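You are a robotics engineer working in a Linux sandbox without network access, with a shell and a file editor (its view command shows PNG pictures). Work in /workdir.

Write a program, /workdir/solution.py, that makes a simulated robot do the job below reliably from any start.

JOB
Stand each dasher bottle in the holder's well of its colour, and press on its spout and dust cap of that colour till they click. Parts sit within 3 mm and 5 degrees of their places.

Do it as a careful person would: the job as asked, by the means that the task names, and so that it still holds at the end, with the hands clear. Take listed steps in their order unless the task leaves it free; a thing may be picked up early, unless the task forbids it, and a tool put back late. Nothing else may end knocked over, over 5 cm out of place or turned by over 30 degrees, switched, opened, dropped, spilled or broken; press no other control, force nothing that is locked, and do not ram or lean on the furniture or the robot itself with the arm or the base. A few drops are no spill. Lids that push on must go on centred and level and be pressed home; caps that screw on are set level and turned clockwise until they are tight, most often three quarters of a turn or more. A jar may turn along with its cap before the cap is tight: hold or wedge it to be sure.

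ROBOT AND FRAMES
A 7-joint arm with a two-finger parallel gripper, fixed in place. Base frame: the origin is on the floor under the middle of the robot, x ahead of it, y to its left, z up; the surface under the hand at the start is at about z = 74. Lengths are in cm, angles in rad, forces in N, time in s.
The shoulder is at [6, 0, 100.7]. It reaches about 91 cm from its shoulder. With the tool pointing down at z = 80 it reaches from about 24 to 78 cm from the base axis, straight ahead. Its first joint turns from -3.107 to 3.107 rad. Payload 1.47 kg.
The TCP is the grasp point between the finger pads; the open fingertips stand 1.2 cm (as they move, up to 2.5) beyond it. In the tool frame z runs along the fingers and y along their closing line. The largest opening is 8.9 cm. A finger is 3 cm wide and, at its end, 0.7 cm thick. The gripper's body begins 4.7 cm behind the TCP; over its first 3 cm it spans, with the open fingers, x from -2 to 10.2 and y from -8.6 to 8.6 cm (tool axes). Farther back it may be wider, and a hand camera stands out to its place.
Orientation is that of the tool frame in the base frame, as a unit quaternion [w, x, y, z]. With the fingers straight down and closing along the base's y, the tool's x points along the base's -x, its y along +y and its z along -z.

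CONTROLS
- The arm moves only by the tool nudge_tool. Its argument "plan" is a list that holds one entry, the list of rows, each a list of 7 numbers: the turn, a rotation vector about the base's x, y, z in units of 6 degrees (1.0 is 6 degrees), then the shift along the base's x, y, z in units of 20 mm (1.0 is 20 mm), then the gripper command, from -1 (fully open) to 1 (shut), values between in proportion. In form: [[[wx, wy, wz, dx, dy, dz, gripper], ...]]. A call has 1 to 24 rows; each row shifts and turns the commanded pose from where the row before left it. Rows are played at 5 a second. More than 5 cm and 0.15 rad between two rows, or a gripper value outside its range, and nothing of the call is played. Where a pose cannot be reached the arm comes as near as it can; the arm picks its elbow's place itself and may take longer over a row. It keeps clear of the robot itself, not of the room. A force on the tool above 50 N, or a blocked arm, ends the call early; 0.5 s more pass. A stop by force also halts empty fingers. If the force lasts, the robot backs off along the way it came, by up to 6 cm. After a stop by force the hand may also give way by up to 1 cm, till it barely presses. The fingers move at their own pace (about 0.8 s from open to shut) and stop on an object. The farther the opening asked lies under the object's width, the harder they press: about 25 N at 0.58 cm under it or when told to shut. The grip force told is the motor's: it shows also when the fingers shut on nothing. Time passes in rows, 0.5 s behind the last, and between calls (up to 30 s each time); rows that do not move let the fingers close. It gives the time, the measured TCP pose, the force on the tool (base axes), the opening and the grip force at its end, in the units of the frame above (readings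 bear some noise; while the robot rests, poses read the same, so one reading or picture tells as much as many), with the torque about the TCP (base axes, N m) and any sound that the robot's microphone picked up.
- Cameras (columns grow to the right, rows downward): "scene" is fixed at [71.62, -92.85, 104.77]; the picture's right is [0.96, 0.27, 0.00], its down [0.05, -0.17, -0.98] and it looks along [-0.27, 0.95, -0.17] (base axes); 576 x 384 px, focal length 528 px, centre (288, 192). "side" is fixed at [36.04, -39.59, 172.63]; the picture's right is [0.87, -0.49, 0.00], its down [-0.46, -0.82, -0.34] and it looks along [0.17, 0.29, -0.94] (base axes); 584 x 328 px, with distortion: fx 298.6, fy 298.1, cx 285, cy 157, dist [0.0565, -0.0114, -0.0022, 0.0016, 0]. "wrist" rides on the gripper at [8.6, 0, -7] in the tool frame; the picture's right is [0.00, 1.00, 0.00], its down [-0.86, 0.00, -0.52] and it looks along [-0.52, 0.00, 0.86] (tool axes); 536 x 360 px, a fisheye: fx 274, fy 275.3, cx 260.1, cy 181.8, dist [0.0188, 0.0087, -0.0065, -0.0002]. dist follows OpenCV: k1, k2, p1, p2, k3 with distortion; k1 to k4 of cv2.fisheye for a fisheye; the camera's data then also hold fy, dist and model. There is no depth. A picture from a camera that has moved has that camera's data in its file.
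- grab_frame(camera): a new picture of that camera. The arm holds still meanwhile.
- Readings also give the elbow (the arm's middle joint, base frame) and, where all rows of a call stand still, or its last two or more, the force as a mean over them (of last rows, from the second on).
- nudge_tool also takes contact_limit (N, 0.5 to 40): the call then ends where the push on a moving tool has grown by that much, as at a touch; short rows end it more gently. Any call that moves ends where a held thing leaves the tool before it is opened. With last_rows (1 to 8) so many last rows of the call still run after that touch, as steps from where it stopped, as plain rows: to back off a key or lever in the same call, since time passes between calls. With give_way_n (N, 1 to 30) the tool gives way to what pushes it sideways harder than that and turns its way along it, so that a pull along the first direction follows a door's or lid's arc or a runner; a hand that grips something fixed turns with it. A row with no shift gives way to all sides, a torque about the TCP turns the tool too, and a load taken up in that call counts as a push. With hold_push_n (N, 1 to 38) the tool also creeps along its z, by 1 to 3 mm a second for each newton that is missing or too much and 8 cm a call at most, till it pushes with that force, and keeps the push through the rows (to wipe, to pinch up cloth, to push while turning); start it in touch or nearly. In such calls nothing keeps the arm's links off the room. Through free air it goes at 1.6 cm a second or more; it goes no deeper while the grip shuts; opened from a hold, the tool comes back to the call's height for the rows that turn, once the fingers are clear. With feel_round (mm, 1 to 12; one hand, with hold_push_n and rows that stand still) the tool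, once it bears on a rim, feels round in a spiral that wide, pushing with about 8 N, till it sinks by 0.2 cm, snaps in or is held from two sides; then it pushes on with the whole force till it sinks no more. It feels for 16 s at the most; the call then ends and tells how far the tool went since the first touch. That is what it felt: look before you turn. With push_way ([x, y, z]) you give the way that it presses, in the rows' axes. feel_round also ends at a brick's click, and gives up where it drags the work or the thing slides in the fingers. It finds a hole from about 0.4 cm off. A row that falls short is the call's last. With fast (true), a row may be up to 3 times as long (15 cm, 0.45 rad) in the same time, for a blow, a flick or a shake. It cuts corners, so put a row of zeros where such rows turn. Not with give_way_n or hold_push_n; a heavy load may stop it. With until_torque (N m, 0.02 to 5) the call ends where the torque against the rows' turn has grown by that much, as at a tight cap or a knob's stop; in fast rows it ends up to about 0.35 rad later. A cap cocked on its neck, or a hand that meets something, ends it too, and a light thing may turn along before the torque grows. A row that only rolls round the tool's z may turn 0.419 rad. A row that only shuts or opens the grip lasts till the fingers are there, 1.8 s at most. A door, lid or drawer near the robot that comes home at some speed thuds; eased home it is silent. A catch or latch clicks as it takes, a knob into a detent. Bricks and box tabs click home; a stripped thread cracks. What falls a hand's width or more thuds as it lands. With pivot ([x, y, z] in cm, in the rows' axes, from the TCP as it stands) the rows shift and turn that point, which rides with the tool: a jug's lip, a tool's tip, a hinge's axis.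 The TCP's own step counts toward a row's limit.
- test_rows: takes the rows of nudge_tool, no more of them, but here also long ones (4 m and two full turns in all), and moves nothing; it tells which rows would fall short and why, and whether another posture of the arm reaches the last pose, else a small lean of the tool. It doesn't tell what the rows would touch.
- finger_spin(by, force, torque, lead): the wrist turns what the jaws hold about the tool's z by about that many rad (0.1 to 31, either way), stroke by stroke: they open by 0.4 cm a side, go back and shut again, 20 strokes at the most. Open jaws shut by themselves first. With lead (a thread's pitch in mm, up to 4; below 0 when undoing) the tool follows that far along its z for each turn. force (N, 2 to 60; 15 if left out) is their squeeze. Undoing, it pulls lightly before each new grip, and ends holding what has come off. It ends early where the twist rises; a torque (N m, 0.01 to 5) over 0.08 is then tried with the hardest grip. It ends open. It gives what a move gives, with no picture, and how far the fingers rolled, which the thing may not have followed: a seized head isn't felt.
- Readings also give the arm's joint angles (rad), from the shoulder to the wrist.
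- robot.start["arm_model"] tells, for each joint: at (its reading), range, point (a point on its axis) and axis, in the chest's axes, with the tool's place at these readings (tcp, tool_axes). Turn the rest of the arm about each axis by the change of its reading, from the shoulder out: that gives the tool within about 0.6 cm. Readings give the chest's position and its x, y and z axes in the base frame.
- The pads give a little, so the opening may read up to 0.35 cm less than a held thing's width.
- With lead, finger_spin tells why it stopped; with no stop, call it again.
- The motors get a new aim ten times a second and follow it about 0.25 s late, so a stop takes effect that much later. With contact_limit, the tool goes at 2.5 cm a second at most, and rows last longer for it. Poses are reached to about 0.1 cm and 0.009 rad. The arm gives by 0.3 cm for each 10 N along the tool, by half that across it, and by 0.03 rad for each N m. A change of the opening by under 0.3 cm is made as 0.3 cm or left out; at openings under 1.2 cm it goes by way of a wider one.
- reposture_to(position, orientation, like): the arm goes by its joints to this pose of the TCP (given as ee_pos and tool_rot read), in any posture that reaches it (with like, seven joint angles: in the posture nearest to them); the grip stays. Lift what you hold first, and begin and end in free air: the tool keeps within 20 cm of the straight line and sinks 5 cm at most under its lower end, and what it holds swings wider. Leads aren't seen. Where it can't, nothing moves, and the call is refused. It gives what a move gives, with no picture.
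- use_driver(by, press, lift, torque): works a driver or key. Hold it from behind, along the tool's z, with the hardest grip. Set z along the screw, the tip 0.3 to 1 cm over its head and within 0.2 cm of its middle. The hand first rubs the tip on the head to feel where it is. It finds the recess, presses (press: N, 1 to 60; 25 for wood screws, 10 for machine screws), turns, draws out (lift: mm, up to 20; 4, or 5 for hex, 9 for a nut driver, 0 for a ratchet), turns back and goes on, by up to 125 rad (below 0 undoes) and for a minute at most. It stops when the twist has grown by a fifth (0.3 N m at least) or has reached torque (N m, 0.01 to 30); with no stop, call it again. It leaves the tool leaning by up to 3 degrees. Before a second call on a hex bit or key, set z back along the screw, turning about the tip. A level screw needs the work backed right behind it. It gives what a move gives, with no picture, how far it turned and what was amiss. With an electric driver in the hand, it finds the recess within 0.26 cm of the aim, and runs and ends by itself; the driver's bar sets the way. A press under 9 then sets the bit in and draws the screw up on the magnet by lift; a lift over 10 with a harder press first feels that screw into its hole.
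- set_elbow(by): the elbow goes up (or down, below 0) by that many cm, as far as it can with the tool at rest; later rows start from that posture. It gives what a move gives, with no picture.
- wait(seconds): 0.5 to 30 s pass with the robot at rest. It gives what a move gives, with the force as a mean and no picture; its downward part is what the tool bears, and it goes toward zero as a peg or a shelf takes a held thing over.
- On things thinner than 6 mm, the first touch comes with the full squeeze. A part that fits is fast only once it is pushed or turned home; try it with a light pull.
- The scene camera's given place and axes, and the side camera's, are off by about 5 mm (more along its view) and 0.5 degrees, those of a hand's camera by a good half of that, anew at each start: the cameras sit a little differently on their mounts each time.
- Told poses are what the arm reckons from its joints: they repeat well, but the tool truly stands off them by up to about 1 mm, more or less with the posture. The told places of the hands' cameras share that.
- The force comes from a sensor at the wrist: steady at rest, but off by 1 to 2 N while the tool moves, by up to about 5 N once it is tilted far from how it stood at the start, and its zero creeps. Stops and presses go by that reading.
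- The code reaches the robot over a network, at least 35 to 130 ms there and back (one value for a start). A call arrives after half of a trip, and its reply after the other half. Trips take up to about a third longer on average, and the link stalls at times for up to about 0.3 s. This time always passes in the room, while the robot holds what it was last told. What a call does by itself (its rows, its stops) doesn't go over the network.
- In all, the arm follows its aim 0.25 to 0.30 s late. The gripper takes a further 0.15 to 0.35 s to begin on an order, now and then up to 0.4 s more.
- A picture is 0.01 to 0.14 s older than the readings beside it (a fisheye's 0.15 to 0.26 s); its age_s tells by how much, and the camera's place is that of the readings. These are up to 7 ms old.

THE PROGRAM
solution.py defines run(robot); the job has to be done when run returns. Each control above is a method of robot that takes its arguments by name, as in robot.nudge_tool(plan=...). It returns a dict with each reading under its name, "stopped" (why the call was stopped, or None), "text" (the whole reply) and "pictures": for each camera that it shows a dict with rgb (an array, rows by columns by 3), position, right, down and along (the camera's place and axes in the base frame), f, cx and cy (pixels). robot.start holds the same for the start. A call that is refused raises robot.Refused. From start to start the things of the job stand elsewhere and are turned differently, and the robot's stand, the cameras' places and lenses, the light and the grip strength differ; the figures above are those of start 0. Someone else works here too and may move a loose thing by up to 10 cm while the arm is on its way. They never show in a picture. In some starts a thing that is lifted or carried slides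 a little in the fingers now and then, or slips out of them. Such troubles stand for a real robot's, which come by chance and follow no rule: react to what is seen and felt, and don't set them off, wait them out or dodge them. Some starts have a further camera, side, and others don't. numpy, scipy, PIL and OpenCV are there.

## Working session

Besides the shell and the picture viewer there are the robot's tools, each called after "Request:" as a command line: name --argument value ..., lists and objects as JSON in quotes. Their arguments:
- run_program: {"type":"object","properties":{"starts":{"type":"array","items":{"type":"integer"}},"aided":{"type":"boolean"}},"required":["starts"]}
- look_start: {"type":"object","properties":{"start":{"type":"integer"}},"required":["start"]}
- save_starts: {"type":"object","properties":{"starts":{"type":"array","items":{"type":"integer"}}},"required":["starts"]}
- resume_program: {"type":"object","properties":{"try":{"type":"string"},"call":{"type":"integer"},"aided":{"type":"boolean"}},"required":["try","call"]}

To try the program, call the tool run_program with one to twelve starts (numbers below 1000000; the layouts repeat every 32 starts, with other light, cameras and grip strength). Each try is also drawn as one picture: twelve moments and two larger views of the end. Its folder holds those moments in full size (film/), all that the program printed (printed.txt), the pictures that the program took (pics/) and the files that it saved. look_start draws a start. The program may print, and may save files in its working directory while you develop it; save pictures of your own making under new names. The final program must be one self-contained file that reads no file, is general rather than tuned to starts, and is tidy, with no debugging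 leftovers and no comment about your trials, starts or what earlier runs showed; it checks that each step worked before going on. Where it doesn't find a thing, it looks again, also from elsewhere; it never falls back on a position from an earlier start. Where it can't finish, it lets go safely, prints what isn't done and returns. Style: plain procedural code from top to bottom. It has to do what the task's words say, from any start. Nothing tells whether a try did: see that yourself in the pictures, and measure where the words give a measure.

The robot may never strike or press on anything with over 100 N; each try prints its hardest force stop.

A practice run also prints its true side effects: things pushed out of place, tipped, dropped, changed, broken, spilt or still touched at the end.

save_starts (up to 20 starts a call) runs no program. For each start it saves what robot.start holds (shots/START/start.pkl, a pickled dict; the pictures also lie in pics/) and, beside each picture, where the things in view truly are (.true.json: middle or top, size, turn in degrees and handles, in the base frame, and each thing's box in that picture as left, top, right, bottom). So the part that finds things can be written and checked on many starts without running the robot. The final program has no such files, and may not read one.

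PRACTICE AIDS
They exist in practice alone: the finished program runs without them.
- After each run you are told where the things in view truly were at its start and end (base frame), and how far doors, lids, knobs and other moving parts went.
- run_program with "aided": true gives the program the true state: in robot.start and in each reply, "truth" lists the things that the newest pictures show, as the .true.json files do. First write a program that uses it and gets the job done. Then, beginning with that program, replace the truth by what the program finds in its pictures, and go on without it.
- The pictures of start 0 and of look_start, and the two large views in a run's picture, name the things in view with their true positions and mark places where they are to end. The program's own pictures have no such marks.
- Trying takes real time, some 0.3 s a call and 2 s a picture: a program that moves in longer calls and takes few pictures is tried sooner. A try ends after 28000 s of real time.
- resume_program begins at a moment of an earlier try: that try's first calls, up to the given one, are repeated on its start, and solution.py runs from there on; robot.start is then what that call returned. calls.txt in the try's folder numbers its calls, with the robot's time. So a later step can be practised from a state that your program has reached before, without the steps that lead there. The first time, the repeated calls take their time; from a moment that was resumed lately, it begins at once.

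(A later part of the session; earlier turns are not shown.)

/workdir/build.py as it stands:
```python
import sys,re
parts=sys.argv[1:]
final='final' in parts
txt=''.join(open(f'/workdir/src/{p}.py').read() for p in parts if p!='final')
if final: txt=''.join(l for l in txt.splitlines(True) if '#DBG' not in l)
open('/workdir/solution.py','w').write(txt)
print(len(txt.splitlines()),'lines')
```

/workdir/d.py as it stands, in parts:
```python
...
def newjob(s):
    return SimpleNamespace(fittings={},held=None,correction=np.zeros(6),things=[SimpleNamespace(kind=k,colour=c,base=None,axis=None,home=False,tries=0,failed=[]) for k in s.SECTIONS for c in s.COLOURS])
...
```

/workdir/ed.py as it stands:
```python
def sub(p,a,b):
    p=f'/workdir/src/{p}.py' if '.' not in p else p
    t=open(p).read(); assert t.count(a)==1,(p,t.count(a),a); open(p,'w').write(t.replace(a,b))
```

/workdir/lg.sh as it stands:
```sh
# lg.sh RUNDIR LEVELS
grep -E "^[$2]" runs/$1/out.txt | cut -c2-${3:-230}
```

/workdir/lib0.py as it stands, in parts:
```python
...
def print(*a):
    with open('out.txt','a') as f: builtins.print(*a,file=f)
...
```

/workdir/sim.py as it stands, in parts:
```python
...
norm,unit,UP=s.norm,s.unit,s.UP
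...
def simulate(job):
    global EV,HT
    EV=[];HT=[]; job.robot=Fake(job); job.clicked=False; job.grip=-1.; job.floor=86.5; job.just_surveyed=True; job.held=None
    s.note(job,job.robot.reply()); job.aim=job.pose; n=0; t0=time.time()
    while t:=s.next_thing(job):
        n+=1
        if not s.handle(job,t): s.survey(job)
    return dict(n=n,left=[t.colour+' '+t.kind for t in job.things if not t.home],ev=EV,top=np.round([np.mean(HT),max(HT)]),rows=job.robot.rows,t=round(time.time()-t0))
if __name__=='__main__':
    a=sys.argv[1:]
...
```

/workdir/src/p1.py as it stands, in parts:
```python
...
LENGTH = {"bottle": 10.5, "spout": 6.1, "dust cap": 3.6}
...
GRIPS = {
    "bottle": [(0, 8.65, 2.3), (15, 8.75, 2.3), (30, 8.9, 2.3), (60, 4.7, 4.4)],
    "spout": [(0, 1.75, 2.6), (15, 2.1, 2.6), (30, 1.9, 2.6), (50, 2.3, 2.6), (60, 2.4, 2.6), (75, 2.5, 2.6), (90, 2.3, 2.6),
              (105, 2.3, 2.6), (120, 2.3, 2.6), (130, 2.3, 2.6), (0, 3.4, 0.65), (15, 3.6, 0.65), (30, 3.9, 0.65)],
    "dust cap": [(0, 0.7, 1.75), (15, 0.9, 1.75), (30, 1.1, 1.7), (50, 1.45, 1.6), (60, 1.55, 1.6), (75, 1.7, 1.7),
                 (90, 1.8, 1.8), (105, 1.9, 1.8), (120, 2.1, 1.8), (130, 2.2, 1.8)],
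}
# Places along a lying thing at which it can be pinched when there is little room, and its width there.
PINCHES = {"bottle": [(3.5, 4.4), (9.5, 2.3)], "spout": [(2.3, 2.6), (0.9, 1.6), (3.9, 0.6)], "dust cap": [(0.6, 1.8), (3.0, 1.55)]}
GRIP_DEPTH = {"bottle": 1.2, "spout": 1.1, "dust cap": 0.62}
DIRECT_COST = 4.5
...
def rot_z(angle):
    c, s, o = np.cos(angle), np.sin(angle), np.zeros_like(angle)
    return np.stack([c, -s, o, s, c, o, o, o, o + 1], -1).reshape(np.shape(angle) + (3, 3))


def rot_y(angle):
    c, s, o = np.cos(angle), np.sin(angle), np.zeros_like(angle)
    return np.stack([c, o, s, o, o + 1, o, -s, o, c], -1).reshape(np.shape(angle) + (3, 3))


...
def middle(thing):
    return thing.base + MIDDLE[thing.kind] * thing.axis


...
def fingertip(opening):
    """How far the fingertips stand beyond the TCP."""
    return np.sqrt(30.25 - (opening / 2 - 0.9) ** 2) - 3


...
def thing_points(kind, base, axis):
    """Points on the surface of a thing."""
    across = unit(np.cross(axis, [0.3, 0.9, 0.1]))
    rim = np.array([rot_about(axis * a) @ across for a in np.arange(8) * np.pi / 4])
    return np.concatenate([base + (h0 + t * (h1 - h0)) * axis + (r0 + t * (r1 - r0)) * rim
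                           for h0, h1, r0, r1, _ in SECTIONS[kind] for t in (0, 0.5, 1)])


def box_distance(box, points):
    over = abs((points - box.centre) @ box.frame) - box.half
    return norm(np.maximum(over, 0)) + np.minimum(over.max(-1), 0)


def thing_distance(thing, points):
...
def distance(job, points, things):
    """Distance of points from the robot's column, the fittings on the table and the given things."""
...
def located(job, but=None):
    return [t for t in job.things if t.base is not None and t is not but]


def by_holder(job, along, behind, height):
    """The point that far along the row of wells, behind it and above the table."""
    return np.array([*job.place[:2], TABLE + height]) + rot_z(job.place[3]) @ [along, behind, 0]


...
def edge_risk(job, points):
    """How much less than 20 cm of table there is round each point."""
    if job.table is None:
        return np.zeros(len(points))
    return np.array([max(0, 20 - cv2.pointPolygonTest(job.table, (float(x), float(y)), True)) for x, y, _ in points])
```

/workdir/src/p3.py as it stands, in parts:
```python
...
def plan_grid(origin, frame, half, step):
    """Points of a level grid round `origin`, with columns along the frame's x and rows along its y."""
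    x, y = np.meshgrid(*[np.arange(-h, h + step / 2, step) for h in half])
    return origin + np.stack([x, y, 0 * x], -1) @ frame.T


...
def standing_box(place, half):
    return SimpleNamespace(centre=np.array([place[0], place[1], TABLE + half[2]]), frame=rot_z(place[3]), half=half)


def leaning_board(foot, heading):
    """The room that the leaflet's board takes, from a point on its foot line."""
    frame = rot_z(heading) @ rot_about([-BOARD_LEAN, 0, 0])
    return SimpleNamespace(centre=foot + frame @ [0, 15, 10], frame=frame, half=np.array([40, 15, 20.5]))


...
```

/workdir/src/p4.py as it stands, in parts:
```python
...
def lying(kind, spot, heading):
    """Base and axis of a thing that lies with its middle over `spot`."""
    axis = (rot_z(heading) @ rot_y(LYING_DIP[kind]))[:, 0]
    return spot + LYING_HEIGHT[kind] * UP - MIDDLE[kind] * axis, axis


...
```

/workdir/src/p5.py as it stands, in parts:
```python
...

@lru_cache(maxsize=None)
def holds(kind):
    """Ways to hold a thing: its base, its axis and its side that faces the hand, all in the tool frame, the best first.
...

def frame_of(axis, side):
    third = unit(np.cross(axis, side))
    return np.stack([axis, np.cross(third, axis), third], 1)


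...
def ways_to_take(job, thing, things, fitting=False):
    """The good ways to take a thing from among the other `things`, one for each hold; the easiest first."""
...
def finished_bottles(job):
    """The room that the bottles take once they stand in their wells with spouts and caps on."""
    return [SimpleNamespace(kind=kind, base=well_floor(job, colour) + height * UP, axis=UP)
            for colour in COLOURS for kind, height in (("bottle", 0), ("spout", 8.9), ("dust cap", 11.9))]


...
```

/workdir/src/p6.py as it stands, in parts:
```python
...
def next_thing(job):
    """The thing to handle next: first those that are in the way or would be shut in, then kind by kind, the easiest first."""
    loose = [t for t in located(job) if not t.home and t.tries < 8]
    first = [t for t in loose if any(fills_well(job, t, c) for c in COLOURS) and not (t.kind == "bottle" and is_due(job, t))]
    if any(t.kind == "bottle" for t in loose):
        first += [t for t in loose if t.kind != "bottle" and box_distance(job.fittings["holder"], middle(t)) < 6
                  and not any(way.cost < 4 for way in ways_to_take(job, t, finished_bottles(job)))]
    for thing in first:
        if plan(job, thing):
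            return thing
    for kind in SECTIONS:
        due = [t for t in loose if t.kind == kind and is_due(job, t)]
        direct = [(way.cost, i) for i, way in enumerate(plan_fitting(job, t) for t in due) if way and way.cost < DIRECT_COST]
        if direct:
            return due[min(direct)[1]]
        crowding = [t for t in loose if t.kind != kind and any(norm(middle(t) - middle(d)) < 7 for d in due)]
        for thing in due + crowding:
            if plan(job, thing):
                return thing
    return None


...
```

View /workdir/v/dist.png

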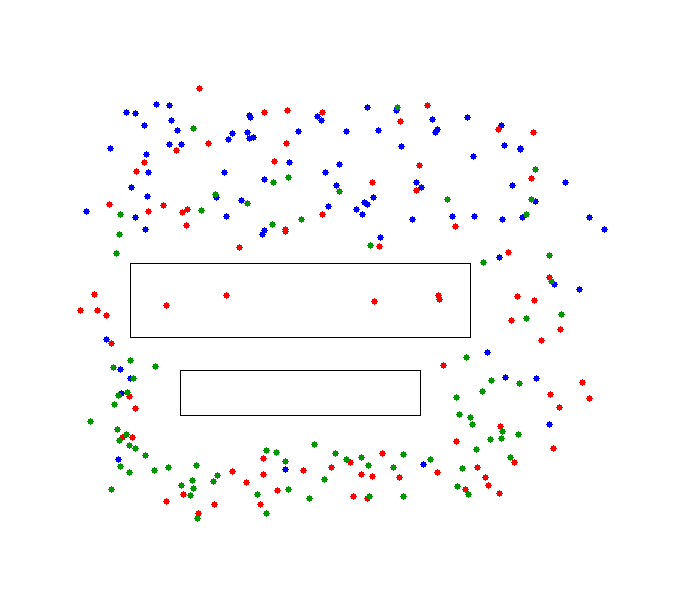

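```bash
cd /workdir && python3 - <<'E'
from ed import sub
t=open('src/p5.py').read()
a=t.index("@lru_cache(maxsize=None)\ndef holds"); b=t.index("def frame_of")
new='''def slanted_holds(kind):
    """Holds across a thing, from over its top or from its side."""
    for (slant, height, width), flip in product(GRIPS[kind], (1, -1)):
        s, c = np.sin(np.radians(slant)), np.cos(np.radians(slant))
        axis, side = np.array([flip * s, 0, -c]), np.array([-flip * c, 0, -s])
        short = 1.5 * abs(c) - GRIP_DEPTH[kind] if slant > 45 else 0
        yield SimpleNamespace(base=fingertip(width) * UP - height * axis - short * side, axis=axis, side=side,
                              label=f'slant {flip * slant}',  #DBG
                              width=width, fits=slant <= 75 and width > 1, tight=False,
                              cost=(min(slant / 100, abs(slant - 60) / 30) if slant <= 75 else 0.3) + (width < 1))


def tight_holds(kind):
    """Holds on a lying thing that need little room: leaning, off the middle of the pads, by its ends or by the collar's faces."""
    for (site, width, turn, cost), lean, across, flip in product(
            PINCHES[kind], np.radians([0, 15, -15, 30, -30, 42, -42, 55, -55]), (0, 0.55, -0.55, 1.05, -1.05), (0, 180)):
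        axis, _, down = (rot_y(-lean) @ rot_z(np.radians(turn + flip))).T
        by_faces = turn == 90 and width < LENGTH[kind]
        inside = -0.85 if by_faces else (GRIP_DEPTH[kind] - 1.5 * abs(np.sin(lean)) - across * np.sin(lean)) / np.cos(lean)
        base = np.array([across, 0, fingertip(width) - inside]) - site * axis
        points = thing_points(kind, base, axis) - fingertip(width) * UP
        between = points[(abs(points[:, 0]) < 1.7) & (points[:, 2] < 0.2), 1]
        skew = width / 2 * abs(np.cos(np.radians(turn))) if turn else 0
        if abs(lean) < 0.6 if by_faces else (inside > 0.3 + skew * abs(np.sin(lean)) and abs(across) + skew < 1.25
                                             and 2 * abs(between).max() < width + 0.45):
            yield SimpleNamespace(base=base, axis=axis, side=-down, width=width, fits=False, tight=True,
                                  label=f'site {site} turn {turn + flip} lean {np.degrees(lean):.0f} across {across}',  #DBG
                                  cost=cost + abs(across) / 2 + abs(lean) / 3)


@lru_cache(maxsize=None)
def holds(kind):
    """Ways to hold a thing: its base, its axis and its side that faces the hand, all in the tool frame, the best first.

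    Those that `fit` can bring it to its place. The others only serve to move it, the `tight` ones only if it lies.
    """
    return sorted([*slanted_holds(kind), *tight_holds(kind)], key=lambda hold: hold.cost)


'''
open('src/p5.py','w').write(t[:a]+new+t[b:])
sub('p1','''# Places along a lying thing at which it can be pinched when there is little room, and its width there.
PINCHES = {"bottle": [(3.5, 4.4), (9.5, 2.3)], "spout": [(2.3, 2.6), (0.9, 1.6), (3.9, 0.6)], "dust cap": [(0.6, 1.8), (3.0, 1.55)]}
''','''# Pinches on a lying thing: the place along it, the width gripped, how far it is turned from lying along the pads, and a cost.
PINCHES = {
    "bottle": [(3.5, 4.4, 0, 0.8), (9.5, 2.3, 0, 0.8)],
    "spout": [(2.3, 2.6, 0, 0.8), (0.9, 1.6, 0, 0.8), (3.9, 0.6, 0, 1.3), (3.05, 6.1, 90, 1.3), (2.3, 1.4, 90, 2.0)],
    "dust cap": [(0.6, 1.8, 0, 0.8), (3.0, 1.55, 0, 0.8), (1.8, 3.6, 90, 0.8), (1.8, 3.6, 78, 1.2), (1.8, 3.6, 102, 1.2)],
}
''')
sub('p6','''        first += [t for t in loose if t.kind != "bottle" and box_distance(job.fittings["holder"], middle(t)) < 6
                  and not any(way.cost < 4 for way in ways_to_take(job, t, finished_bottles(job)))]''','''        first += [t for t in loose if t.kind != "bottle" and not any(w.cost < 4 for w in ways_to_take(job, t, finished_bottles(job)))]''')
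E
cat > syn.py <<'E'
import sim
from sim import *
def layout(seed):
    r=np.random.default_rng(seed); job=newjob(s)
    while True:
        yaw=np.radians(r.choice([0,-45,-90])); b=r.uniform(-0.1,1.15); o=r.uniform(50,64)*np.array([np.cos(b),np.sin(b),0])
        sh=(s.SHOULDER-o)@s.rot_z(yaw)
        if sh[1]<-30 and sh[0]<12: break
    job.place=np.array([o[0],o[1],77.6,yaw]); job.fittings['holder']=s.standing_box(job.place,s.HOLDER_HALF)
    job.fittings['block']=s.standing_box(np.append(s.by_holder(job,0,-9.3,0),yaw),s.BLOCK_HALF)
    job.fittings['board']=s.leaning_board(s.by_holder(job,0,r.uniform(23,26),0),yaw)
    job.table=cv2.convexHull(np.float32([s.by_holder(job,u,v,0)[:2] for u in (-22.5,44) for v in (-22.3,38)]))
    sp=s.plan_grid(s.by_holder(job,4,4,0),s.rot_z(yaw),(40,36),0.5)[::5,::5].reshape(-1,3); job.spots=sp[s.edge_risk(job,sp)<14]
    for t in job.things:
        while True:
            p=s.by_holder(job,r.uniform(-21,29),r.uniform(-20,20),0)
            base,axis=(p,UP) if t.kind=='bottle' else s.lying(t.kind,p,r.uniform(0,7))
            if t.kind=='spout' and r.random()<0.0:
                pass
            pts=s.thing_points(t.kind,base,axis); loc=(pts-o)@s.rot_z(yaw)
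            if loc[:,0].min()>-22.5 and loc[:,1].min()>-22.3 and norm(p[:2])<(85 if t.kind=='bottle' else 89) and s.distance(job,pts,[]).min()>0.4 and min([s.thing_distance(x,pts).min() for x in s.located(job)]+[9])>0.7 and not (abs(loc[:,0].mean())<12 and -8<loc[:,1].mean()<0): break
        t.base,t.axis=base,axis
    return job
if __name__=='__main__':
    a=sys.argv[1:]
    if a[0]=='-v': sim.VERB=int(a[1]); a=a[2:]
    for i in map(int,a):
        res=simulate(layout(i))
        print(f'{i:2d}',res['n'],res['left'],[e[:30] for e in res['ev'] if '|' not in e],[e for e in res['ev'] if '|' in e and float(e.split('|')[1].replace('---','9'))>2.5],res['top'],res['t'],flush=True)
E
export OMP_NUM_THREADS=1; python3 sim.py 14 15 12 & python3 syn.py 0 1 2; wait
```

```text
14 19 [] ['gd:site 1.8 turn 270 lean 0 across 0.55|1.4', 'bs:site 2.3 turn 90 lean 0 across -0.55|3.3', 'ps:slant 105|0.4', 'pd:site 1.8 turn 90 lean 0 across 0.55|1.5'] [93. 98.] 1306 22
 0 21 [] [] [] [90. 99.] 23
 1 17 [] ['HIT -0.1'] [] [93. 96.] 22
15 20 [] ['ys:site 3.05 turn 270 lean 42 across -0.55|2.0', 'gd:site 0.6 turn 180 lean 15 across -1.05|2.0', 'rs:site 0.9 turn 0 lean 15 across 1.05|1.4', 'rd:site 3.0 turn 0 lean 0 across -0.55|1.9', 'bd:site 0.6 turn 180 lean -15 across 0.55|1.3'] [91. 96.] 1317 39
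 2 21 [] [] [] [90. 96.] 22
12 19 [] ['rs:site 2.3 turn 90 lean -15 across -1.05|2.7', 'gs:site 2.3 turn 270 lean 0 across 0|2.0', 'ps:site 0.9 turn 180 lean 0 across -1.05|1.4', 'yd:slant -120|0.3', 'route [20.67 49.01 95.35] NO ROUTE'] [92. 99.] 1282 27
```

```bash
cd /workdir && python3 build.py p1 p2 p3 p4 p5 p6 dev && python3 -c "import solution" && (OMP_NUM_THREADS=1 nohup nice python3 syn.py $(seq 3 90) > /tmp/syn.txt 2>&1 &)
```

```text
1272 lines
```

Request:
run_program --starts '[14,15,12,11]' --aided true

```text
start 14: the program ran to its end; ended at 756 s after 384 calls; force stops 0; side effects: none; picture: runs/013_start14/film.png
truly, at the start (base frame, cm): red dasher bottle middle [39.1, 8.3, 79.2], turned 29.0 degrees; yellow dasher bottle middle [62.5, 6.4, 79.2], turned -12.0 degrees; green dasher bottle middle [54.1, -19.6, 79.2], turned -21.0 degrees; blue dasher bottle middle [83.3, -6.6, 79.2], turned -50.0 degrees; purple dasher bottle middle [56.7, 15.8, 79.2], turned 79.0 degrees; red spout middle [37.5, -4.9, 75.3], turned 108.0 degrees; red dust cap middle [55.7, 23.4, 74.8], turned 40.0 degrees; yellow spout middle [67.7, 14.7, 75.3], turned -159.0 degrees; yellow dust cap middle [45.1, -7.5, 74.8], turned 3.0 degrees; green spout middle [32.4, 3.7, 75.3], turned 129.0 degrees; green dust cap middle [72.1, -8.8, 75.0], turned 49.0 degrees; blue spout middle [63.5, -11.8, 75.3], turned -148.0 degrees; blue dust cap middle [66.4, -20.1, 74.8], turned 32.0 degrees; purple spout middle [75.9, -1.1, 75.3], turned -161.0 degrees; purple dust cap middle [51.1, -12.8, 74.8], turned -21.0 degrees
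truly, at the end (base frame, cm): red dasher bottle middle [47.3, 12.2, 80.2], turned 29.0 degrees; yellow dasher bottle middle [52.1, 7.3, 80.2], turned -12.0 degrees; green dasher bottle middle [56.9, 2.4, 80.2], turned 10.0 degrees; blue dasher bottle middle [62.4, -2.9, 80.6], turned -46.0 degrees; purple dasher bottle middle [66.6, -7.1, 80.2], turned 49.0 degrees; red spout middle [47.3, 12.2, 86.9], turned 37.0 degrees; red dust cap middle [47.3, 12.2, 88.6], turned 63.0 degrees; yellow spout middle [52.1, 7.3, 86.9], turned -82.0 degrees; yellow dust cap middle [52.1, 7.3, 88.6], turned 78.0 degrees; green spout middle [56.9, 2.4, 86.9], turned -81.0 degrees; green dust cap middle [56.9, 2.4, 88.6], turned 99.0 degrees; blue spout middle [63.7, -3.9, 87.0], turned -81.0 degrees; blue dust cap middle [64.0, -4.1, 88.7], turned -159.0 degrees; purple spout middle [66.6, -7.1, 86.9], turned -80.0 degrees; purple dust cap middle [66.6, -7.1, 88.6], turned -67.0 degrees; spout block middle [50.3, -4.1, 75.3], turned -45.0 degrees
All bottles stand in their wells with spouts and dust caps on.

start 15: the program ran to its end; ended at 807 s after 401 calls; force stops 0; side effects: none; picture: runs/013_start15/film.png
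truly, at the start (base frame, cm): red dasher bottle middle [49.4, 34.4, 79.2], turned 162.0 degrees; yellow dasher bottle middle [22.0, 59.7, 79.2], turned -110.0 degrees; green dasher bottle middle [66.4, 53.6, 79.2], turned -44.0 degrees; blue dasher bottle middle [26.2, 68.9, 79.2], turned 85.0 degrees; purple dasher bottle middle [37.6, 67.6, 79.2], turned 131.0 degrees; red spout middle [19.7, 49.0, 75.3], turned 154.0 degrees; red dust cap middle [39.1, 58.8, 74.8], turned 56.0 degrees; yellow spout middle [53.9, 70.4, 75.3], turned -128.0 degrees; yellow dust cap middle [41.6, 36.9, 74.8], turned -140.0 degrees; green spout middle [21.7, 40.9, 75.3], turned -6.0 degrees; green dust cap middle [58.6, 48.4, 74.8], turned -92.0 degrees; blue spout middle [32.9, 43.9, 77.9], turned -92.0 degrees; blue dust cap middle [56.3, 46.2, 74.8], turned 146.0 degrees; purple spout middle [29.0, 35.6, 75.3], turned -135.0 degrees; purple dust cap middle [62.6, 42.4, 74.8], turned -166.0 degrees
truly, at the end (base frame, cm): red dasher bottle middle [25.0, 52.0, 80.2], turned -168.0 degrees; yellow dasher bottle middle [31.7, 52.0, 80.2], turned -125.0 degrees; green dasher bottle middle [38.5, 52.1, 80.2], turned -15.0 degrees; blue dasher bottle middle [45.4, 52.0, 80.2], turned 70.0 degrees; purple dasher bottle middle [52.1, 52.0, 80.2], turned 115.0 degrees; red spout middle [25.0, 52.0, 86.9], turned -128.0 degrees; red dust cap middle [25.0, 52.0, 88.6], turned 173.0 degrees; yellow spout middle [31.7, 52.0, 86.9], turned -41.0 degrees; yellow dust cap middle [31.7, 52.0, 88.6], turned -137.0 degrees; green spout middle [38.5, 52.1, 86.9], turned -123.0 degrees; green dust cap middle [38.5, 52.1, 88.6], turned 144.0 degrees; blue spout middle [45.4, 52.0, 86.9],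 turned -63.0 degrees; blue dust cap middle [45.4, 52.0, 88.6], turned -39.0 degrees; purple spout middle [52.1, 52.0, 86.9], turned -126.0 degrees; purple dust cap middle [52.1, 52.0, 88.6], turned -78.0 degrees; spout block middle [37.7, 43.8, 75.3], turned -2.0 degrees
All bottles stand in their wells with spouts and dust caps on.

start 12: the program ran to its end; ended at 1449 s after 674 calls; force stops 0; side effects: none; picture: runs/013_start12/film.png
truly, at the start (base frame, cm): red dasher bottle middle [48.9, 62.5, 79.2], turned 105.0 degrees; yellow dasher bottle middle [11.1, 65.7, 79.2], turned 92.0 degrees; green dasher bottle middle [31.0, 59.8, 79.2], turned -156.0 degrees; blue dasher bottle middle [20.9, 59.8, 79.2], turned 169.0 degrees; purple dasher bottle middle [12.0, 55.3, 79.2], turned 16.0 degrees; red spout middle [22.4, 52.3, 75.3], turned 67.0 degrees; red dust cap middle [32.0, 31.7, 74.8], turned 179.0 degrees; yellow spout middle [40.4, 60.5, 75.3], turned 24.0 degrees; yellow dust cap middle [17.5, 27.5, 74.8], turned -141.0 degrees; green spout middle [49.3, 51.7, 75.3], turned 0.0 degrees; green dust cap middle [51.1, 55.6, 74.8], turned 2.0 degrees; blue spout middle [24.8, 29.6, 75.3], turned -140.0 degrees; blue dust cap middle [41.5, 31.1, 74.8], turned 18.0 degrees; purple spout middle [42.8, 40.5, 75.3], turned -139.0 degrees; purple dust cap middle [11.1, 33.6, 74.8], turned 59.0 degrees; spout block middle [28.5, 37.7, 75.3], turned 0.0 degrees
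truly, at the end (base frame, cm): red dasher bottle middle [14.9, 47.1, 80.2], turned 135.0 degrees; yellow dasher bottle middle [21.8, 47.0, 80.2], turned 87.0 degrees; green dasher bottle middle [30.0, 46.9, 80.9], turned -148.0 degrees; blue dasher bottle middle [35.3, 46.9, 80.2], turned 153.0 degrees; purple dasher bottle middle [42.0, 47.0, 80.2], turned -14.0 degrees; red spout middle [14.9, 47.1, 86.9], turned 125.0 degrees; red dust cap middle [14.9, 47.1, 88.6], turned 132.0 degrees; yellow spout middle [21.8, 47.0, 86.9], turned 116.0 degrees; yellow dust cap middle [21.8, 47.0, 88.6], turned 143.0 degrees; green spout middle [32.5, 46.6, 87.0], turned 30.0 degrees; green dust cap middle [52.5, 45.0, 74.8], turned 24.0 degrees; blue spout middle [35.3, 46.9, 86.9], turned -124.0 degrees; blue dust cap middle [35.3, 46.9, 88.6], turned -102.0 degrees; purple spout middle [42.0, 47.0, 86.9], turned -38.0 degrees; purple dust cap middle [42.0, 47.0, 88.6], turned -143.0 degrees; spout block middle [28.5, 37.7, 75.3], turned 0.0 degrees
Not done: green dust cap

start 11: the program ran to its end; ended at 1266 s after 623 calls; force stops 0; side effects: none; picture: runs/013_start11/film.png
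truly, at the start (base frame, cm): red dasher bottle middle [72.6, 12.6, 79.2], turned 63.0 degrees; yellow dasher bottle middle [57.0, 32.8, 79.2], turned 134.0 degrees; green dasher bottle middle [54.1, 42.3, 79.2], turned -173.0 degrees; blue dasher bottle middle [47.8, 52.1, 79.2], turned -138.0 degrees; purple dasher bottle middle [42.8, 45.4, 79.2], turned 40.0 degrees; red spout middle [29.6, 18.1, 75.3], turned -101.0 degrees; red dust cap middle [54.1, 8.0, 74.8], turned 128.0 degrees; yellow spout middle [53.7, -1.1, 75.3], turned 20.0 degrees; yellow dust cap middle [36.6, 43.5, 74.8], turned 168.0 degrees; green spout middle [24.0, 30.1, 75.3], turned 133.0 degrees; green dust cap middle [39.5, 11.8, 74.8], turned 76.0 degrees; blue spout middle [61.1, 38.9, 75.3], turned 168.0 degrees; blue dust cap middle [55.1, 26.2, 74.8], turned 40.0 degrees; purple spout middle [47.0, 2.9, 75.3], turned 172.0 degrees; purple dust cap middle [30.0, 35.0, 74.8], turned -118.0 degrees; spout block middle [39.7, 20.7, 75.3], turned -45.0 degrees
truly, at the end (base frame, cm): red dasher bottle middle [36.7, 36.8, 80.2], turned 108.0 degrees; yellow dasher bottle middle [41.5, 32.0, 80.2], turned 150.0 degrees; green dasher bottle middle [46.3, 27.1, 80.2], turned 172.0 degrees; blue dasher bottle middle [51.1, 22.3, 80.2], turned -167.0 degrees; purple dasher bottle middle [55.9, 17.6, 80.2], turned 15.0 degrees; red spout middle [36.7, 36.8, 86.9], turned 96.0 degrees; red dust cap middle [36.7, 36.8, 88.6], turned 127.0 degrees; yellow spout middle [41.5, 32.0, 86.9], turned 82.0 degrees; yellow dust cap middle [41.5, 32.0, 88.6], turned -128.0 degrees; green spout middle [46.3, 27.1, 86.9], turned -5.0 degrees; green dust cap middle [46.3, 27.1, 88.6], turned 98.0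 degrees; blue spout middle [51.1, 22.3, 86.9], turned -145.0 degrees; blue dust cap middle [51.1, 22.3, 88.6], turned -96.0 degrees; purple spout middle [55.9, 17.6, 86.9], turned -167.0 degrees; purple dust cap middle [55.9, 17.6, 88.6], turned -67.0 degrees; spout block middle [39.7, 20.7, 75.3], turned -45.0 degrees
All bottles stand in their wells with spouts and dust caps on.
```

```bash
cd /workdir; sh lg.sh 013_start14 0 200; echo; sh lg.sh 013_start12 0 200; cat /tmp/syn.txt
```

```text
[30|38] SURVEY rb:.54e.1 yb:.45e.1 gb:.49e.2 bb:.50e.2 pb:.54e.1 rs:.53e.3 ys:.61e.2 gs:.47e.2 bs:.55e.2 ps:.59e.2 rd:.72e.1 yd:.74e.2 gd:.63e.2 bd:.67e.2 pd:.74e.1
[33|61] PLAN green bottle slant 0 w=2.3 open=4.1 cost=0.1
[49|95] PLAN yellow bottle slant 0 w=2.3 open=4.1 cost=0.1
[67|131] PLAN purple bottle slant 0 w=2.3 open=4.1 cost=0.1
[80|158] PLAN red bottle slant -15 w=2.3 open=4.1 cost=0.2
[96|190] PLAN blue bottle slant 30 w=2.3 open=4.1 cost=0.5
[112|222] PLAN yellow spout slant -60 w=2.6 open=4.4 cost=0.6
[130|256] PLAN red spout slant -60 w=2.6 open=4.4 cost=1.2
[150|298] PLAN green spout slant -60 w=2.6 open=4.4 cost=1.3
[170|335] PLAN blue spout site 2.3 turn 90 lean 0 across -0.55 w=1.4 open=3.2 cost=3.3 SHIFT to [64.26  6.82 75.3 ] cost 0.4
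[189|377] PLAN blue spout slant -60 w=2.6 open=4.4 cost=0.7
[208|414] PLAN purple spout slant 105 w=2.6 open=4.4 cost=0.4 SHIFT to [66.56  6.82 75.3 ] cost 0.4
[229|454] PLAN purple spout slant -60 w=2.6 open=4.4 cost=0.7
[248|489] PLAN blue dust cap slant 75 w=1.7 open=3.5 cost=1.2
[268|529] PLAN red dust cap slant -75 w=1.7 open=3.5 cost=1.8
[288|570] PLAN yellow dust cap slant 75 w=1.7 open=2.6 cost=3.7
[298|584] IN HAND yellow dust cap offset(tool) [-0.29  0.03 -0.01] dtilt -1 z 94.69 nudge_tool
[304|602] TRUTH MOVED blue dasher bottle [61.7, -2.3, 80.2] -> [62.4, -2.9, 80.6] tilt 14
[304|602] TRUTH MOVED blue spout [61.7, -2.3, 86.9] -> [63.7, -3.9, 87.0] tilt 14
[304|602] TRUTH MOVED blue dust cap [61.7, -2.3, 88.6] -> [64.0, -4.1, 88.7] tilt 14
[308|609] PLAN green dust cap site 1.8 turn 90 lean 0 across 1.05 w=3.6 open=5.4 cost=2.5 SHIFT to [62.75  9.03 74.95] cost 0.5
[317|624] IN HAND green dust cap offset(tool) [ 0.09 -0.   -0.15] dtilt -6 z 80.85 nudge_tool
[327|645] PLAN green dust cap slant -75 w=1.7 open=3.5 cost=1.3
[347|683] PLAN purple dust cap site 1.8 turn 90 lean 0 across 0.55 w=3.6 open=5.4 cost=1.6 SHIFT to [60.32 13.25 74.95] cost 0.2
[366|720] PLAN purple dust cap slant 60 w=1.6 open=3.4 cost=0.8
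[376|735] IN HAND purple dust cap offset(tool) [ 0.25 -0.01 -0.06] dtilt -1 z 95.58 nudge_tool
[384|756] END real 732 surveys 1 pics 46 tries [1, 1, 1, 1, 1, 1, 1, 1, 2, 2, 1, 1, 2, 1, 2] left []

[28|38] SURVEY rb:.77e.2 yb:.48e.2 gb:.80e.2 bb:.78e.1 pb:.63e.2 rs:.67e.2 ys:.66e.1 gs:.69e.2 bs:.67e.2 ps:.60e.1 rd:.79e.1 yd:.75e.0 gd:.79e.0 bd:.83e.1 pd:.82e.1
[31|61] PLAN blue bottle slant 0 w=2.3 open=4.1 cost=0.1
[47|97] PLAN purple bottle slant 0 w=2.3 open=4.1 cost=0.1
[64|137] PLAN green bottle slant 0 w=2.3 open=4.1 cost=0.1
[80|171] PLAN yellow bottle slant 0 w=2.3 open=4.1 cost=0.2
[96|206] PLAN red bottle slant 15 w=2.3 open=4.1 cost=0.7
[114|245] PLAN yellow spout slant -60 w=2.6 open=4.4 cost=1.1
[133|283] PLAN blue spout slant 60 w=2.6 open=4.4 cost=1.5
[152|325] PLAN red spout site 2.3 turn 90 lean -15 across -1.05 w=1.4 open=3.2 cost=2.7 SHIFT to [18.16 56.38 75.3 ] cost 0.7
[170|359] PLAN red spout slant -60 w=2.6 open=4.4 cost=0.7
[187|396] PLAN green spout site 2.3 turn 270 lean 0 across 0 w=1.4 open=3.2 cost=2.1 SHIFT to [27.14 56.37 75.3 ] cost 0.2
[205|430] PLAN green spout slant 60 w=2.6 open=4.4 cost=0.9
[221|464] TRUTH MOVED green dasher bottle [28.6, 47.1, 80.2] -> [29.5, 46.5, 80.7] tilt 17
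[221|464] TRUTH MOVED green spout [28.6, 47.1, 86.9] -> [31.3, 45.7, 87.1] tilt 17
[224|470] PLAN purple spout site 0.9 turn 180 lean 0 across -1.05 w=1.6 open=3.4 cost=1.4 SHIFT to [52.62 47.24 75.3 ] cost 0.2
[243|506] PLAN purple spout slant -60 w=2.6 open=4.4 cost=0.8
[263|548] PLAN blue dust cap slant 60 w=1.6 open=3.4 cost=0.7
[282|590] PLAN green dust cap slant -60 w=1.6 open=3.4 cost=1.0
[297|629] FIT FAILED
[308|652] PLAN green dust cap slant 60 w=1.6 open=3.4 cost=1.0
[323|687] FIT FAILED
[334|712] PLAN red dust cap slant -60 w=1.6 open=3.4 cost=1.8
[355|755] PLAN purple dust cap slant -75 w=1.7 open=3.5 cost=2.1
[366|774] IN HAND purple dust cap offset(tool) [2.93 2.06 5.9 ] dtilt -2 z 81.76 nudge_tool
[366|774]    . nudge  [27.25, 29.68, 81.76] F [0.0, 0.5, 0.5] w 0.0 20.5 {'stopped': 'stopped in row 24: the held thing left the tool; the commanded pose is now the measured one'}
[383|802] SURVEY yd:.75e.0 gd:.82e.2 pd:.86e.1
[386|808] PLAN green dust cap slant -50 w=1.6 open=3.4 cost=2.2
[401|841] FIT FAILED
[412|864] PLAN green dust cap slant 75 w=1.7 open=3.5 cost=2.2
[427|896] FIT FAILED
[428|896] IN HAND green dust cap offset(tool) [ 0.07  0.05 -0.59] dtilt -25 z 83.15 nudge_tool
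[432|910] TRUTH MOVED green dust cap [52.8, 44.7, 75.5] -> [52.9, 44.9, 74.8] tilt 92
[438|920] PLAN green dust cap slant -75 w=1.7 open=3.5 cost=3.9
[455|962] FIT FAILED
[466|988] PLAN green dust cap slant 60 w=1.6 open=3.4 cost=4.0
[481|1023] FIT FAILED
[492|1048] PLAN yellow dust cap slant -120 w=1.8 open=3.6 cost=0.3 SHIFT to [25.86 57.51 74.95] cost 0.4
[511|1086] PLAN yellow dust cap slant 60 w=1.6 open=3.4 cost=1.2
[527|1120] TRUTH MOVED purple spout [42.2, 46.9, 86.9] -> [43.2, 45.9, 87.1] tilt 9
[530|1128] PLAN green dust cap slant -60 w=1.6 open=3.4 cost=5.1
[544|1160] FIT FAILED
[555|1183] PLAN green dust cap slant 75 w=1.7 open=3.5 cost=5.2
[570|1216] FIT FAILED
[573|1224] IN HAND green dust cap offset(tool) [-0.24  0.01  0.08] dtilt -2 z 80.96 nudge_tool
[582|1241] PLAN purple dust cap site 0.6 turn 0 lean 0 across 0 w=1.8 open=3.6 cost=1.3 SHIFT to [26.71 56.62 74.95] cost 0.1
[602|1280] PLAN purple dust cap slant 60 w=1.6 open=3.4 cost=0.6
[620|1316] IN HAND purple dust cap offset(tool) [ 0.22  0.04 -0.14] dtilt 5 z 89.56 nudge_tool
[622|1326] FIT FAILED
[623|1326] IN HAND purple dust cap offset(tool) [ 0.21  0.01 -0.17] dtilt -5 z 87.87 nudge_tool
[632|1349] PLAN purple dust cap slant -60 w=1.6 open=3.4 cost=0.6
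[648|1386] TRUTH MOVED purple spout [42.8, 47.1, 86.9] -> [42.0, 47.0, 86.9] tilt 0
[648|1388] FIT FAILED
[658|1413] PLAN purple dust cap slant -50 w=1.6 open=3.4 cost=2.0
[674|1449] END real 1375 surveys 2 pics 74 tries [1, 1, 1, 1, 1, 2, 1, 2, 1, 2, 1, 2, 8, 1, 5] left ['green dust cap']
 3 19 [] [] [] [91. 96.] 23
 4 16 ['purple spout', 'purple dust cap'] ['OUT OF REACH', 'FIT FAILED', 'route [ 59.   -24.78  80.99] N', 'route [42.26  8.8  80.99] NO R', 'OUT OF REACH', 'SURVEY'] [] [93. 98.] 17
 5 17 ['red dust cap'] [] ['ys:site 2.3 turn 270 lean 30 across -0.55|2.7', 'gs:site 2.3 turn 270 lean -30 across 0|2.8'] [92. 98.] 56
 6 17 [] [] [] [92. 99.] 34
 7 18 [] [] ['gs:site 2.3 turn 270 lean 15 across -0.55|3.2'] [92. 96.] 23
 8 19 ['blue dust cap'] [] [] [92. 96.] 28
 9 20 [] [] ['pd:site 0.6 turn 180 lean -15 across 0.55|3.0'] [90. 96.] 22
10 19 [] [] [] [91. 95.] 22
11 20 [] [] [] [92. 96.] 25
12 17 [] ['route [42.4  27.72 94.64] NO R', 'route [40.79 29.33 94.64] NO R'] [] [92. 96.] 21
13 19 [] [] ['rd:site 1.8 turn 270 lean 0 across -1.05|3.6'] [91. 95.] 21
14 22 [] ['HIT -0.0', 'HIT -0.6', 'HIT -0.3', 'HIT -0.1'] ['ps:site 2.3 turn 270 lean 30 across 0|2.6'] [91. 96.] 33
15 19 [] [] ['gd:site 1.8 turn 270 lean -15 across 0.55|3.4'] [92. 96.] 23
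16 20 [] [] [] [92. 96.] 24
17 18 [] [] [] [92. 96.] 23
18 17 ['purple dust cap'] [] [] [91. 95.] 34
19 20 [] ['route [64.55 -8.74 95.35] NO R'] [] [91. 99.] 25
20 17 ['purple dust cap'] [] [] [92. 97.] 22
21 17 ['red dust cap'] ['HIT -0.1', 'HIT -0.1', 'HIT -0.1'] [] [92. 96.] 20
22 16 [] [] [] [92. 96.] 19
23 19 [] [] [] [91. 99.] 19
24 19 [] ['route [47.32 25.71 95.09] NO R'] [] [90. 96.] 21
25 17 [] [] [] [92. 98.] 17
26 18 [] ['route [48.37 10.21 91.14] NO R', 'FIT FAILED'] [] [92. 99.] 18
27 20 [] [] ['yd:site 0.6 turn 0 lean 55 across -1.05|3.9'] [91. 99.] 20
28 18 [] [] [] [91. 95.] 18
29 21 [] [] ['ps:site 2.3 turn 270 lean 15 across -0.55|2.6'] [92. 99.] 22
30 18 ['green spout', 'green dust cap'] [] ['yd:site 0.6 turn 0 lean 42 across -1.05|5.3'] [91. 96.] 34
31 24 [] [] ['rs:site 2.3 turn 90 lean 15 across -1.05|2.8'] [89. 96.] 25
32 20 [] [] [] [90. 95.] 20
33 21 [] [] [] [90. 96.] 21
34 20 [] [] [] [91. 96.] 20
35 21 [] [] [] [91. 97.] 24
36 22 [] [] ['yd:site 3.0 turn 180 lean 42 across -1.05|4.3', 'pd:site 1.8 turn 282 lean 0 across 0|3.2'] [90. 96.] 26
37 17 [] [] [] [92. 99.] 18
38 21 [] [] ['ps:site 2.3 turn 270 lean 30 across -1.05|3.0', 'pd:site 3.0 turn 0 lean 30 across -1.05|3.0'] [91. 99.] 25
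39 17 [] [] [] [92. 98.] 21
40 18 [] [] [] [91. 95.] 24
41 18 [] ['route [26.99 42.9  94.64] NO R', 'route [26.77 43.44 94.64] NO R', 'route [27.36 42.42 94.64] NO R', 'route [28.38 41.83 94.64] NO R', 'FIT FAILED'] [] [92. 99.] 21
42 20 [] ['route [46.86 58.28 87.1 ] NO R', 'TAKE FAILED', 'SURVEY'] [] [92. 99.] 23
43 18 [] [] [] [91. 96.] 23
44 17 [] [] [] [92. 96.] 20
45 18 [] [] [] [91. 95.] 18
46 18 ['red dust cap'] [] [] [92. 99.] 22
47 17 [] [] [] [92. 99.] 21
48 19 [] [] ['bs:site 2.3 turn 90 lean 0 across 0.55|4.5'] [91. 96.] 23
49 17 [] [] [] [92. 96.] 23
50 18 [] [] [] [92. 98.] 21
51 19 [] ['HIT -0.0'] [] [91. 96.] 21
52 17 [] [] [] [91. 95.] 22
53 18 [] [] [] [92. 96.] 22
54 19 [] [] ['pd:site 1.8 turn 90 lean 55 across -1.05|4.0'] [92. 96.] 23
55 16 [] [] [] [93. 96.] 20
56 35 ['red bottle', 'green bottle', 'purple bottle', 'red spout', 'yellow spout', 'green spout', 'blue spout', 'purple spout', 'red dust cap', 'yellow dust cap', 'green dust cap', 'blue dust cap', 'purple dust cap'] ['OUT OF REACH', 'OUT OF REACH', 'OUT OF REACH', 'OUT OF REACH', 'OUT OF REACH', 'OUT OF REACH', 'OUT OF REACH', 'OUT OF REACH', 'OUT OF REACH', 'TAKE FAILED', 'SURVEY', 'OUT OF REACH', 'OUT OF REACH', 'OUT OF REACH', 'OUT OF REACH', 'OUT OF REACH', 'OUT OF REACH', 'OUT OF REACH', 'OUT OF REACH', 'OUT OF REACH', 'TAKE FAILED', 'SURVEY', 'OUT OF REACH', 'OUT OF REACH', 'OUT OF REACH', 'OUT OF REACH', 'OUT OF REACH', 'OUT OF REACH', 'OUT OF REACH', 'OUT OF REACH', 'OUT OF REACH', 'TAKE FAILED', 'SURVEY', 'OUT OF REACH', 'OUT OF REACH', 'OUT OF REACH', 'OUT OF REACH', 'OUT OF REACH', 'OUT OF REACH', 'OUT OF REACH', 'OUT OF REACH', 'TAKE FAILED', 'SURVEY', 'OUT OF REACH', 'OUT OF REACH', 'OUT OF REACH', 'OUT OF REACH', 'OUT OF REACH', 'OUT OF REACH', 'OUT OF REACH', 'OUT OF REACH',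 'OUT OF REACH', 'TAKE FAILED', 'SURVEY', 'OUT OF REACH', 'OUT OF REACH', 'OUT OF REACH', 'OUT OF REACH', 'OUT OF REACH', 'OUT OF REACH', 'OUT OF REACH', 'OUT OF REACH', 'TAKE FAILED', 'SURVEY', 'OUT OF REACH', 'OUT OF REACH', 'OUT OF REACH', 'OUT OF REACH', 'OUT OF REACH', 'OUT OF REACH', 'OUT OF REACH', 'OUT OF REACH', 'TAKE FAILED', 'SURVEY', 'OUT OF REACH', 'OUT OF REACH', 'OUT OF REACH', 'OUT OF REACH', 'OUT OF REACH', 'OUT OF REACH', 'OUT OF REACH', 'OUT OF REACH', 'OUT OF REACH', 'OUT OF REACH', 'TAKE FAILED', 'SURVEY', 'OUT OF REACH', 'OUT OF REACH', 'OUT OF REACH', 'OUT OF REACH', 'OUT OF REACH', 'OUT OF REACH', 'OUT OF REACH', 'OUT OF REACH', 'OUT OF REACH', 'TAKE FAILED', 'SURVEY', 'OUT OF REACH', 'OUT OF REACH', 'OUT OF REACH', 'OUT OF REACH', 'OUT OF REACH', 'OUT OF REACH', 'OUT OF REACH', 'OUT OF REACH', 'OUT OF REACH', 'TAKE FAILED', 'SURVEY', 'OUT OF REACH', 'OUT OF REACH', 'OUT OF REACH', 'OUT OF REACH', 'OUT OF REACH', 'OUT OF REACH', 'OUT OF REACH', 'OUT OF REACH', 'OUT OF REACH', 'TAKE FAILED', 'SURVEY', 'OUT OF REACH', 'OUT OF REACH', 'OUT OF REACH', 'OUT OF REACH', 'OUT OF REACH', 'OUT OF REACH', 'OUT OF REACH', 'OUT OF REACH', 'OUT OF REACH', 'OUT OF REACH', 'TAKE FAILED', 'SURVEY', 'OUT OF REACH', 'OUT OF REACH', 'OUT OF REACH', 'OUT OF REACH', 'OUT OF REACH', 'OUT OF REACH', 'OUT OF REACH', 'OUT OF REACH', 'TAKE FAILED', 'SURVEY', 'OUT OF REACH', 'OUT OF REACH', 'OUT OF REACH', 'OUT OF REACH', 'OUT OF REACH', 'OUT OF REACH', 'OUT OF REACH', 'OUT OF REACH', 'TAKE FAILED', 'SURVEY', 'OUT OF REACH', 'OUT OF REACH', 'OUT OF REACH', 'OUT OF REACH', 'OUT OF REACH', 'OUT OF REACH', 'OUT OF REACH', 'OUT OF REACH', 'OUT OF REACH', 'TAKE FAILED', 'SURVEY', 'OUT OF REACH', 'OUT OF REACH', 'OUT OF REACH', 'OUT OF REACH', 'OUT OF REACH', 'OUT OF REACH', 'OUT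 OF REACH', 'OUT OF REACH', 'TAKE FAILED', 'SURVEY', 'OUT OF REACH', 'OUT OF REACH', 'OUT OF REACH', 'OUT OF REACH', 'OUT OF REACH', 'OUT OF REACH', 'OUT OF REACH', 'OUT OF REACH', 'TAKE FAILED', 'SURVEY', 'OUT OF REACH', 'OUT OF REACH', 'OUT OF REACH', 'OUT OF REACH', 'OUT OF REACH', 'OUT OF REACH', 'OUT OF REACH', 'OUT OF REACH', 'OUT OF REACH', 'OUT OF REACH', 'TAKE FAILED', 'SURVEY', 'OUT OF REACH', 'OUT OF REACH', 'OUT OF REACH', 'OUT OF REACH', 'OUT OF REACH', 'OUT OF REACH', 'OUT OF REACH', 'OUT OF REACH', 'TAKE FAILED', 'SURVEY', 'OUT OF REACH', 'OUT OF REACH', 'OUT OF REACH', 'OUT OF REACH', 'OUT OF REACH', 'OUT OF REACH', 'OUT OF REACH', 'OUT OF REACH', 'OUT OF REACH', 'OUT OF REACH', 'TAKE FAILED', 'SURVEY', 'OUT OF REACH', 'OUT OF REACH', 'OUT OF REACH', 'OUT OF REACH', 'OUT OF REACH', 'OUT OF REACH', 'OUT OF REACH', 'OUT OF REACH', 'OUT OF REACH', 'OUT OF REACH', 'TAKE FAILED', 'SURVEY', 'OUT OF REACH', 'OUT OF REACH', 'OUT OF REACH', 'OUT OF REACH', 'OUT OF REACH', 'OUT OF REACH', 'OUT OF REACH', 'OUT OF REACH', 'OUT OF REACH', 'OUT OF REACH', 'TAKE FAILED', 'SURVEY', 'OUT OF REACH', 'OUT OF REACH', 'OUT OF REACH', 'OUT OF REACH', 'OUT OF REACH', 'OUT OF REACH', 'OUT OF REACH', 'OUT OF REACH', 'OUT OF REACH', 'OUT OF REACH', 'TAKE FAILED', 'SURVEY', 'OUT OF REACH', 'OUT OF REACH', 'OUT OF REACH', 'OUT OF REACH', 'OUT OF REACH', 'OUT OF REACH', 'OUT OF REACH', 'OUT OF REACH', 'OUT OF REACH', 'OUT OF REACH', 'TAKE FAILED', 'SURVEY', 'OUT OF REACH', 'OUT OF REACH', 'OUT OF REACH', 'OUT OF REACH', 'OUT OF REACH', 'OUT OF REACH', 'OUT OF REACH', 'OUT OF REACH', 'OUT OF REACH', 'TAKE FAILED', 'SURVEY', 'OUT OF REACH', 'OUT OF REACH', 'OUT OF REACH', 'OUT OF REACH', 'OUT OF REACH', 'OUT OF REACH', 'OUT OF REACH', 'OUT OF REACH', 'OUT OF REACH', 'TAKE FAILED', 'SURVEY',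 'OUT OF REACH', 'OUT OF REACH', 'OUT OF REACH', 'OUT OF REACH', 'OUT OF REACH', 'OUT OF REACH', 'OUT OF REACH', 'OUT OF REACH', 'OUT OF REACH', 'TAKE FAILED', 'SURVEY', 'OUT OF REACH', 'OUT OF REACH', 'OUT OF REACH', 'OUT OF REACH', 'OUT OF REACH', 'OUT OF REACH', 'OUT OF REACH', 'OUT OF REACH', 'OUT OF REACH', 'TAKE FAILED', 'SURVEY', 'OUT OF REACH', 'OUT OF REACH', 'OUT OF REACH', 'OUT OF REACH', 'OUT OF REACH', 'OUT OF REACH', 'OUT OF REACH', 'OUT OF REACH', 'OUT OF REACH', 'TAKE FAILED', 'SURVEY', 'OUT OF REACH', 'OUT OF REACH', 'OUT OF REACH', 'OUT OF REACH', 'OUT OF REACH', 'OUT OF REACH', 'OUT OF REACH', 'OUT OF REACH', 'OUT OF REACH', 'TAKE FAILED', 'SURVEY', 'OUT OF REACH', 'OUT OF REACH', 'OUT OF REACH', 'OUT OF REACH', 'OUT OF REACH', 'OUT OF REACH', 'OUT OF REACH', 'OUT OF REACH', 'OUT OF REACH', 'TAKE FAILED', 'SURVEY', 'OUT OF REACH', 'OUT OF REACH', 'OUT OF REACH', 'OUT OF REACH', 'OUT OF REACH', 'OUT OF REACH', 'OUT OF REACH', 'OUT OF REACH', 'OUT OF REACH', 'TAKE FAILED', 'SURVEY'] ['yd:site 1.8 turn 90 lean 30 across -1.05|2.6'] [96. 98.] 105
57 19 [] [] ['pd:site 1.8 turn 282 lean 0 across -0.55|2.7', 'rd:site 1.8 turn 90 lean 0 across -1.05|3.9'] [91. 98.] 23
58 19 [] [] ['pd:site 1.8 turn 270 lean -15 across 0.55|2.6'] [92. 98.] 58
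59 19 [] ['route [52.21 12.69 94.64] NO R', 'route [52.68 12.33 94.64] NO R'] [] [91. 95.] 23
60 21 ['purple dust cap'] [] [] [90. 95.] 32
```

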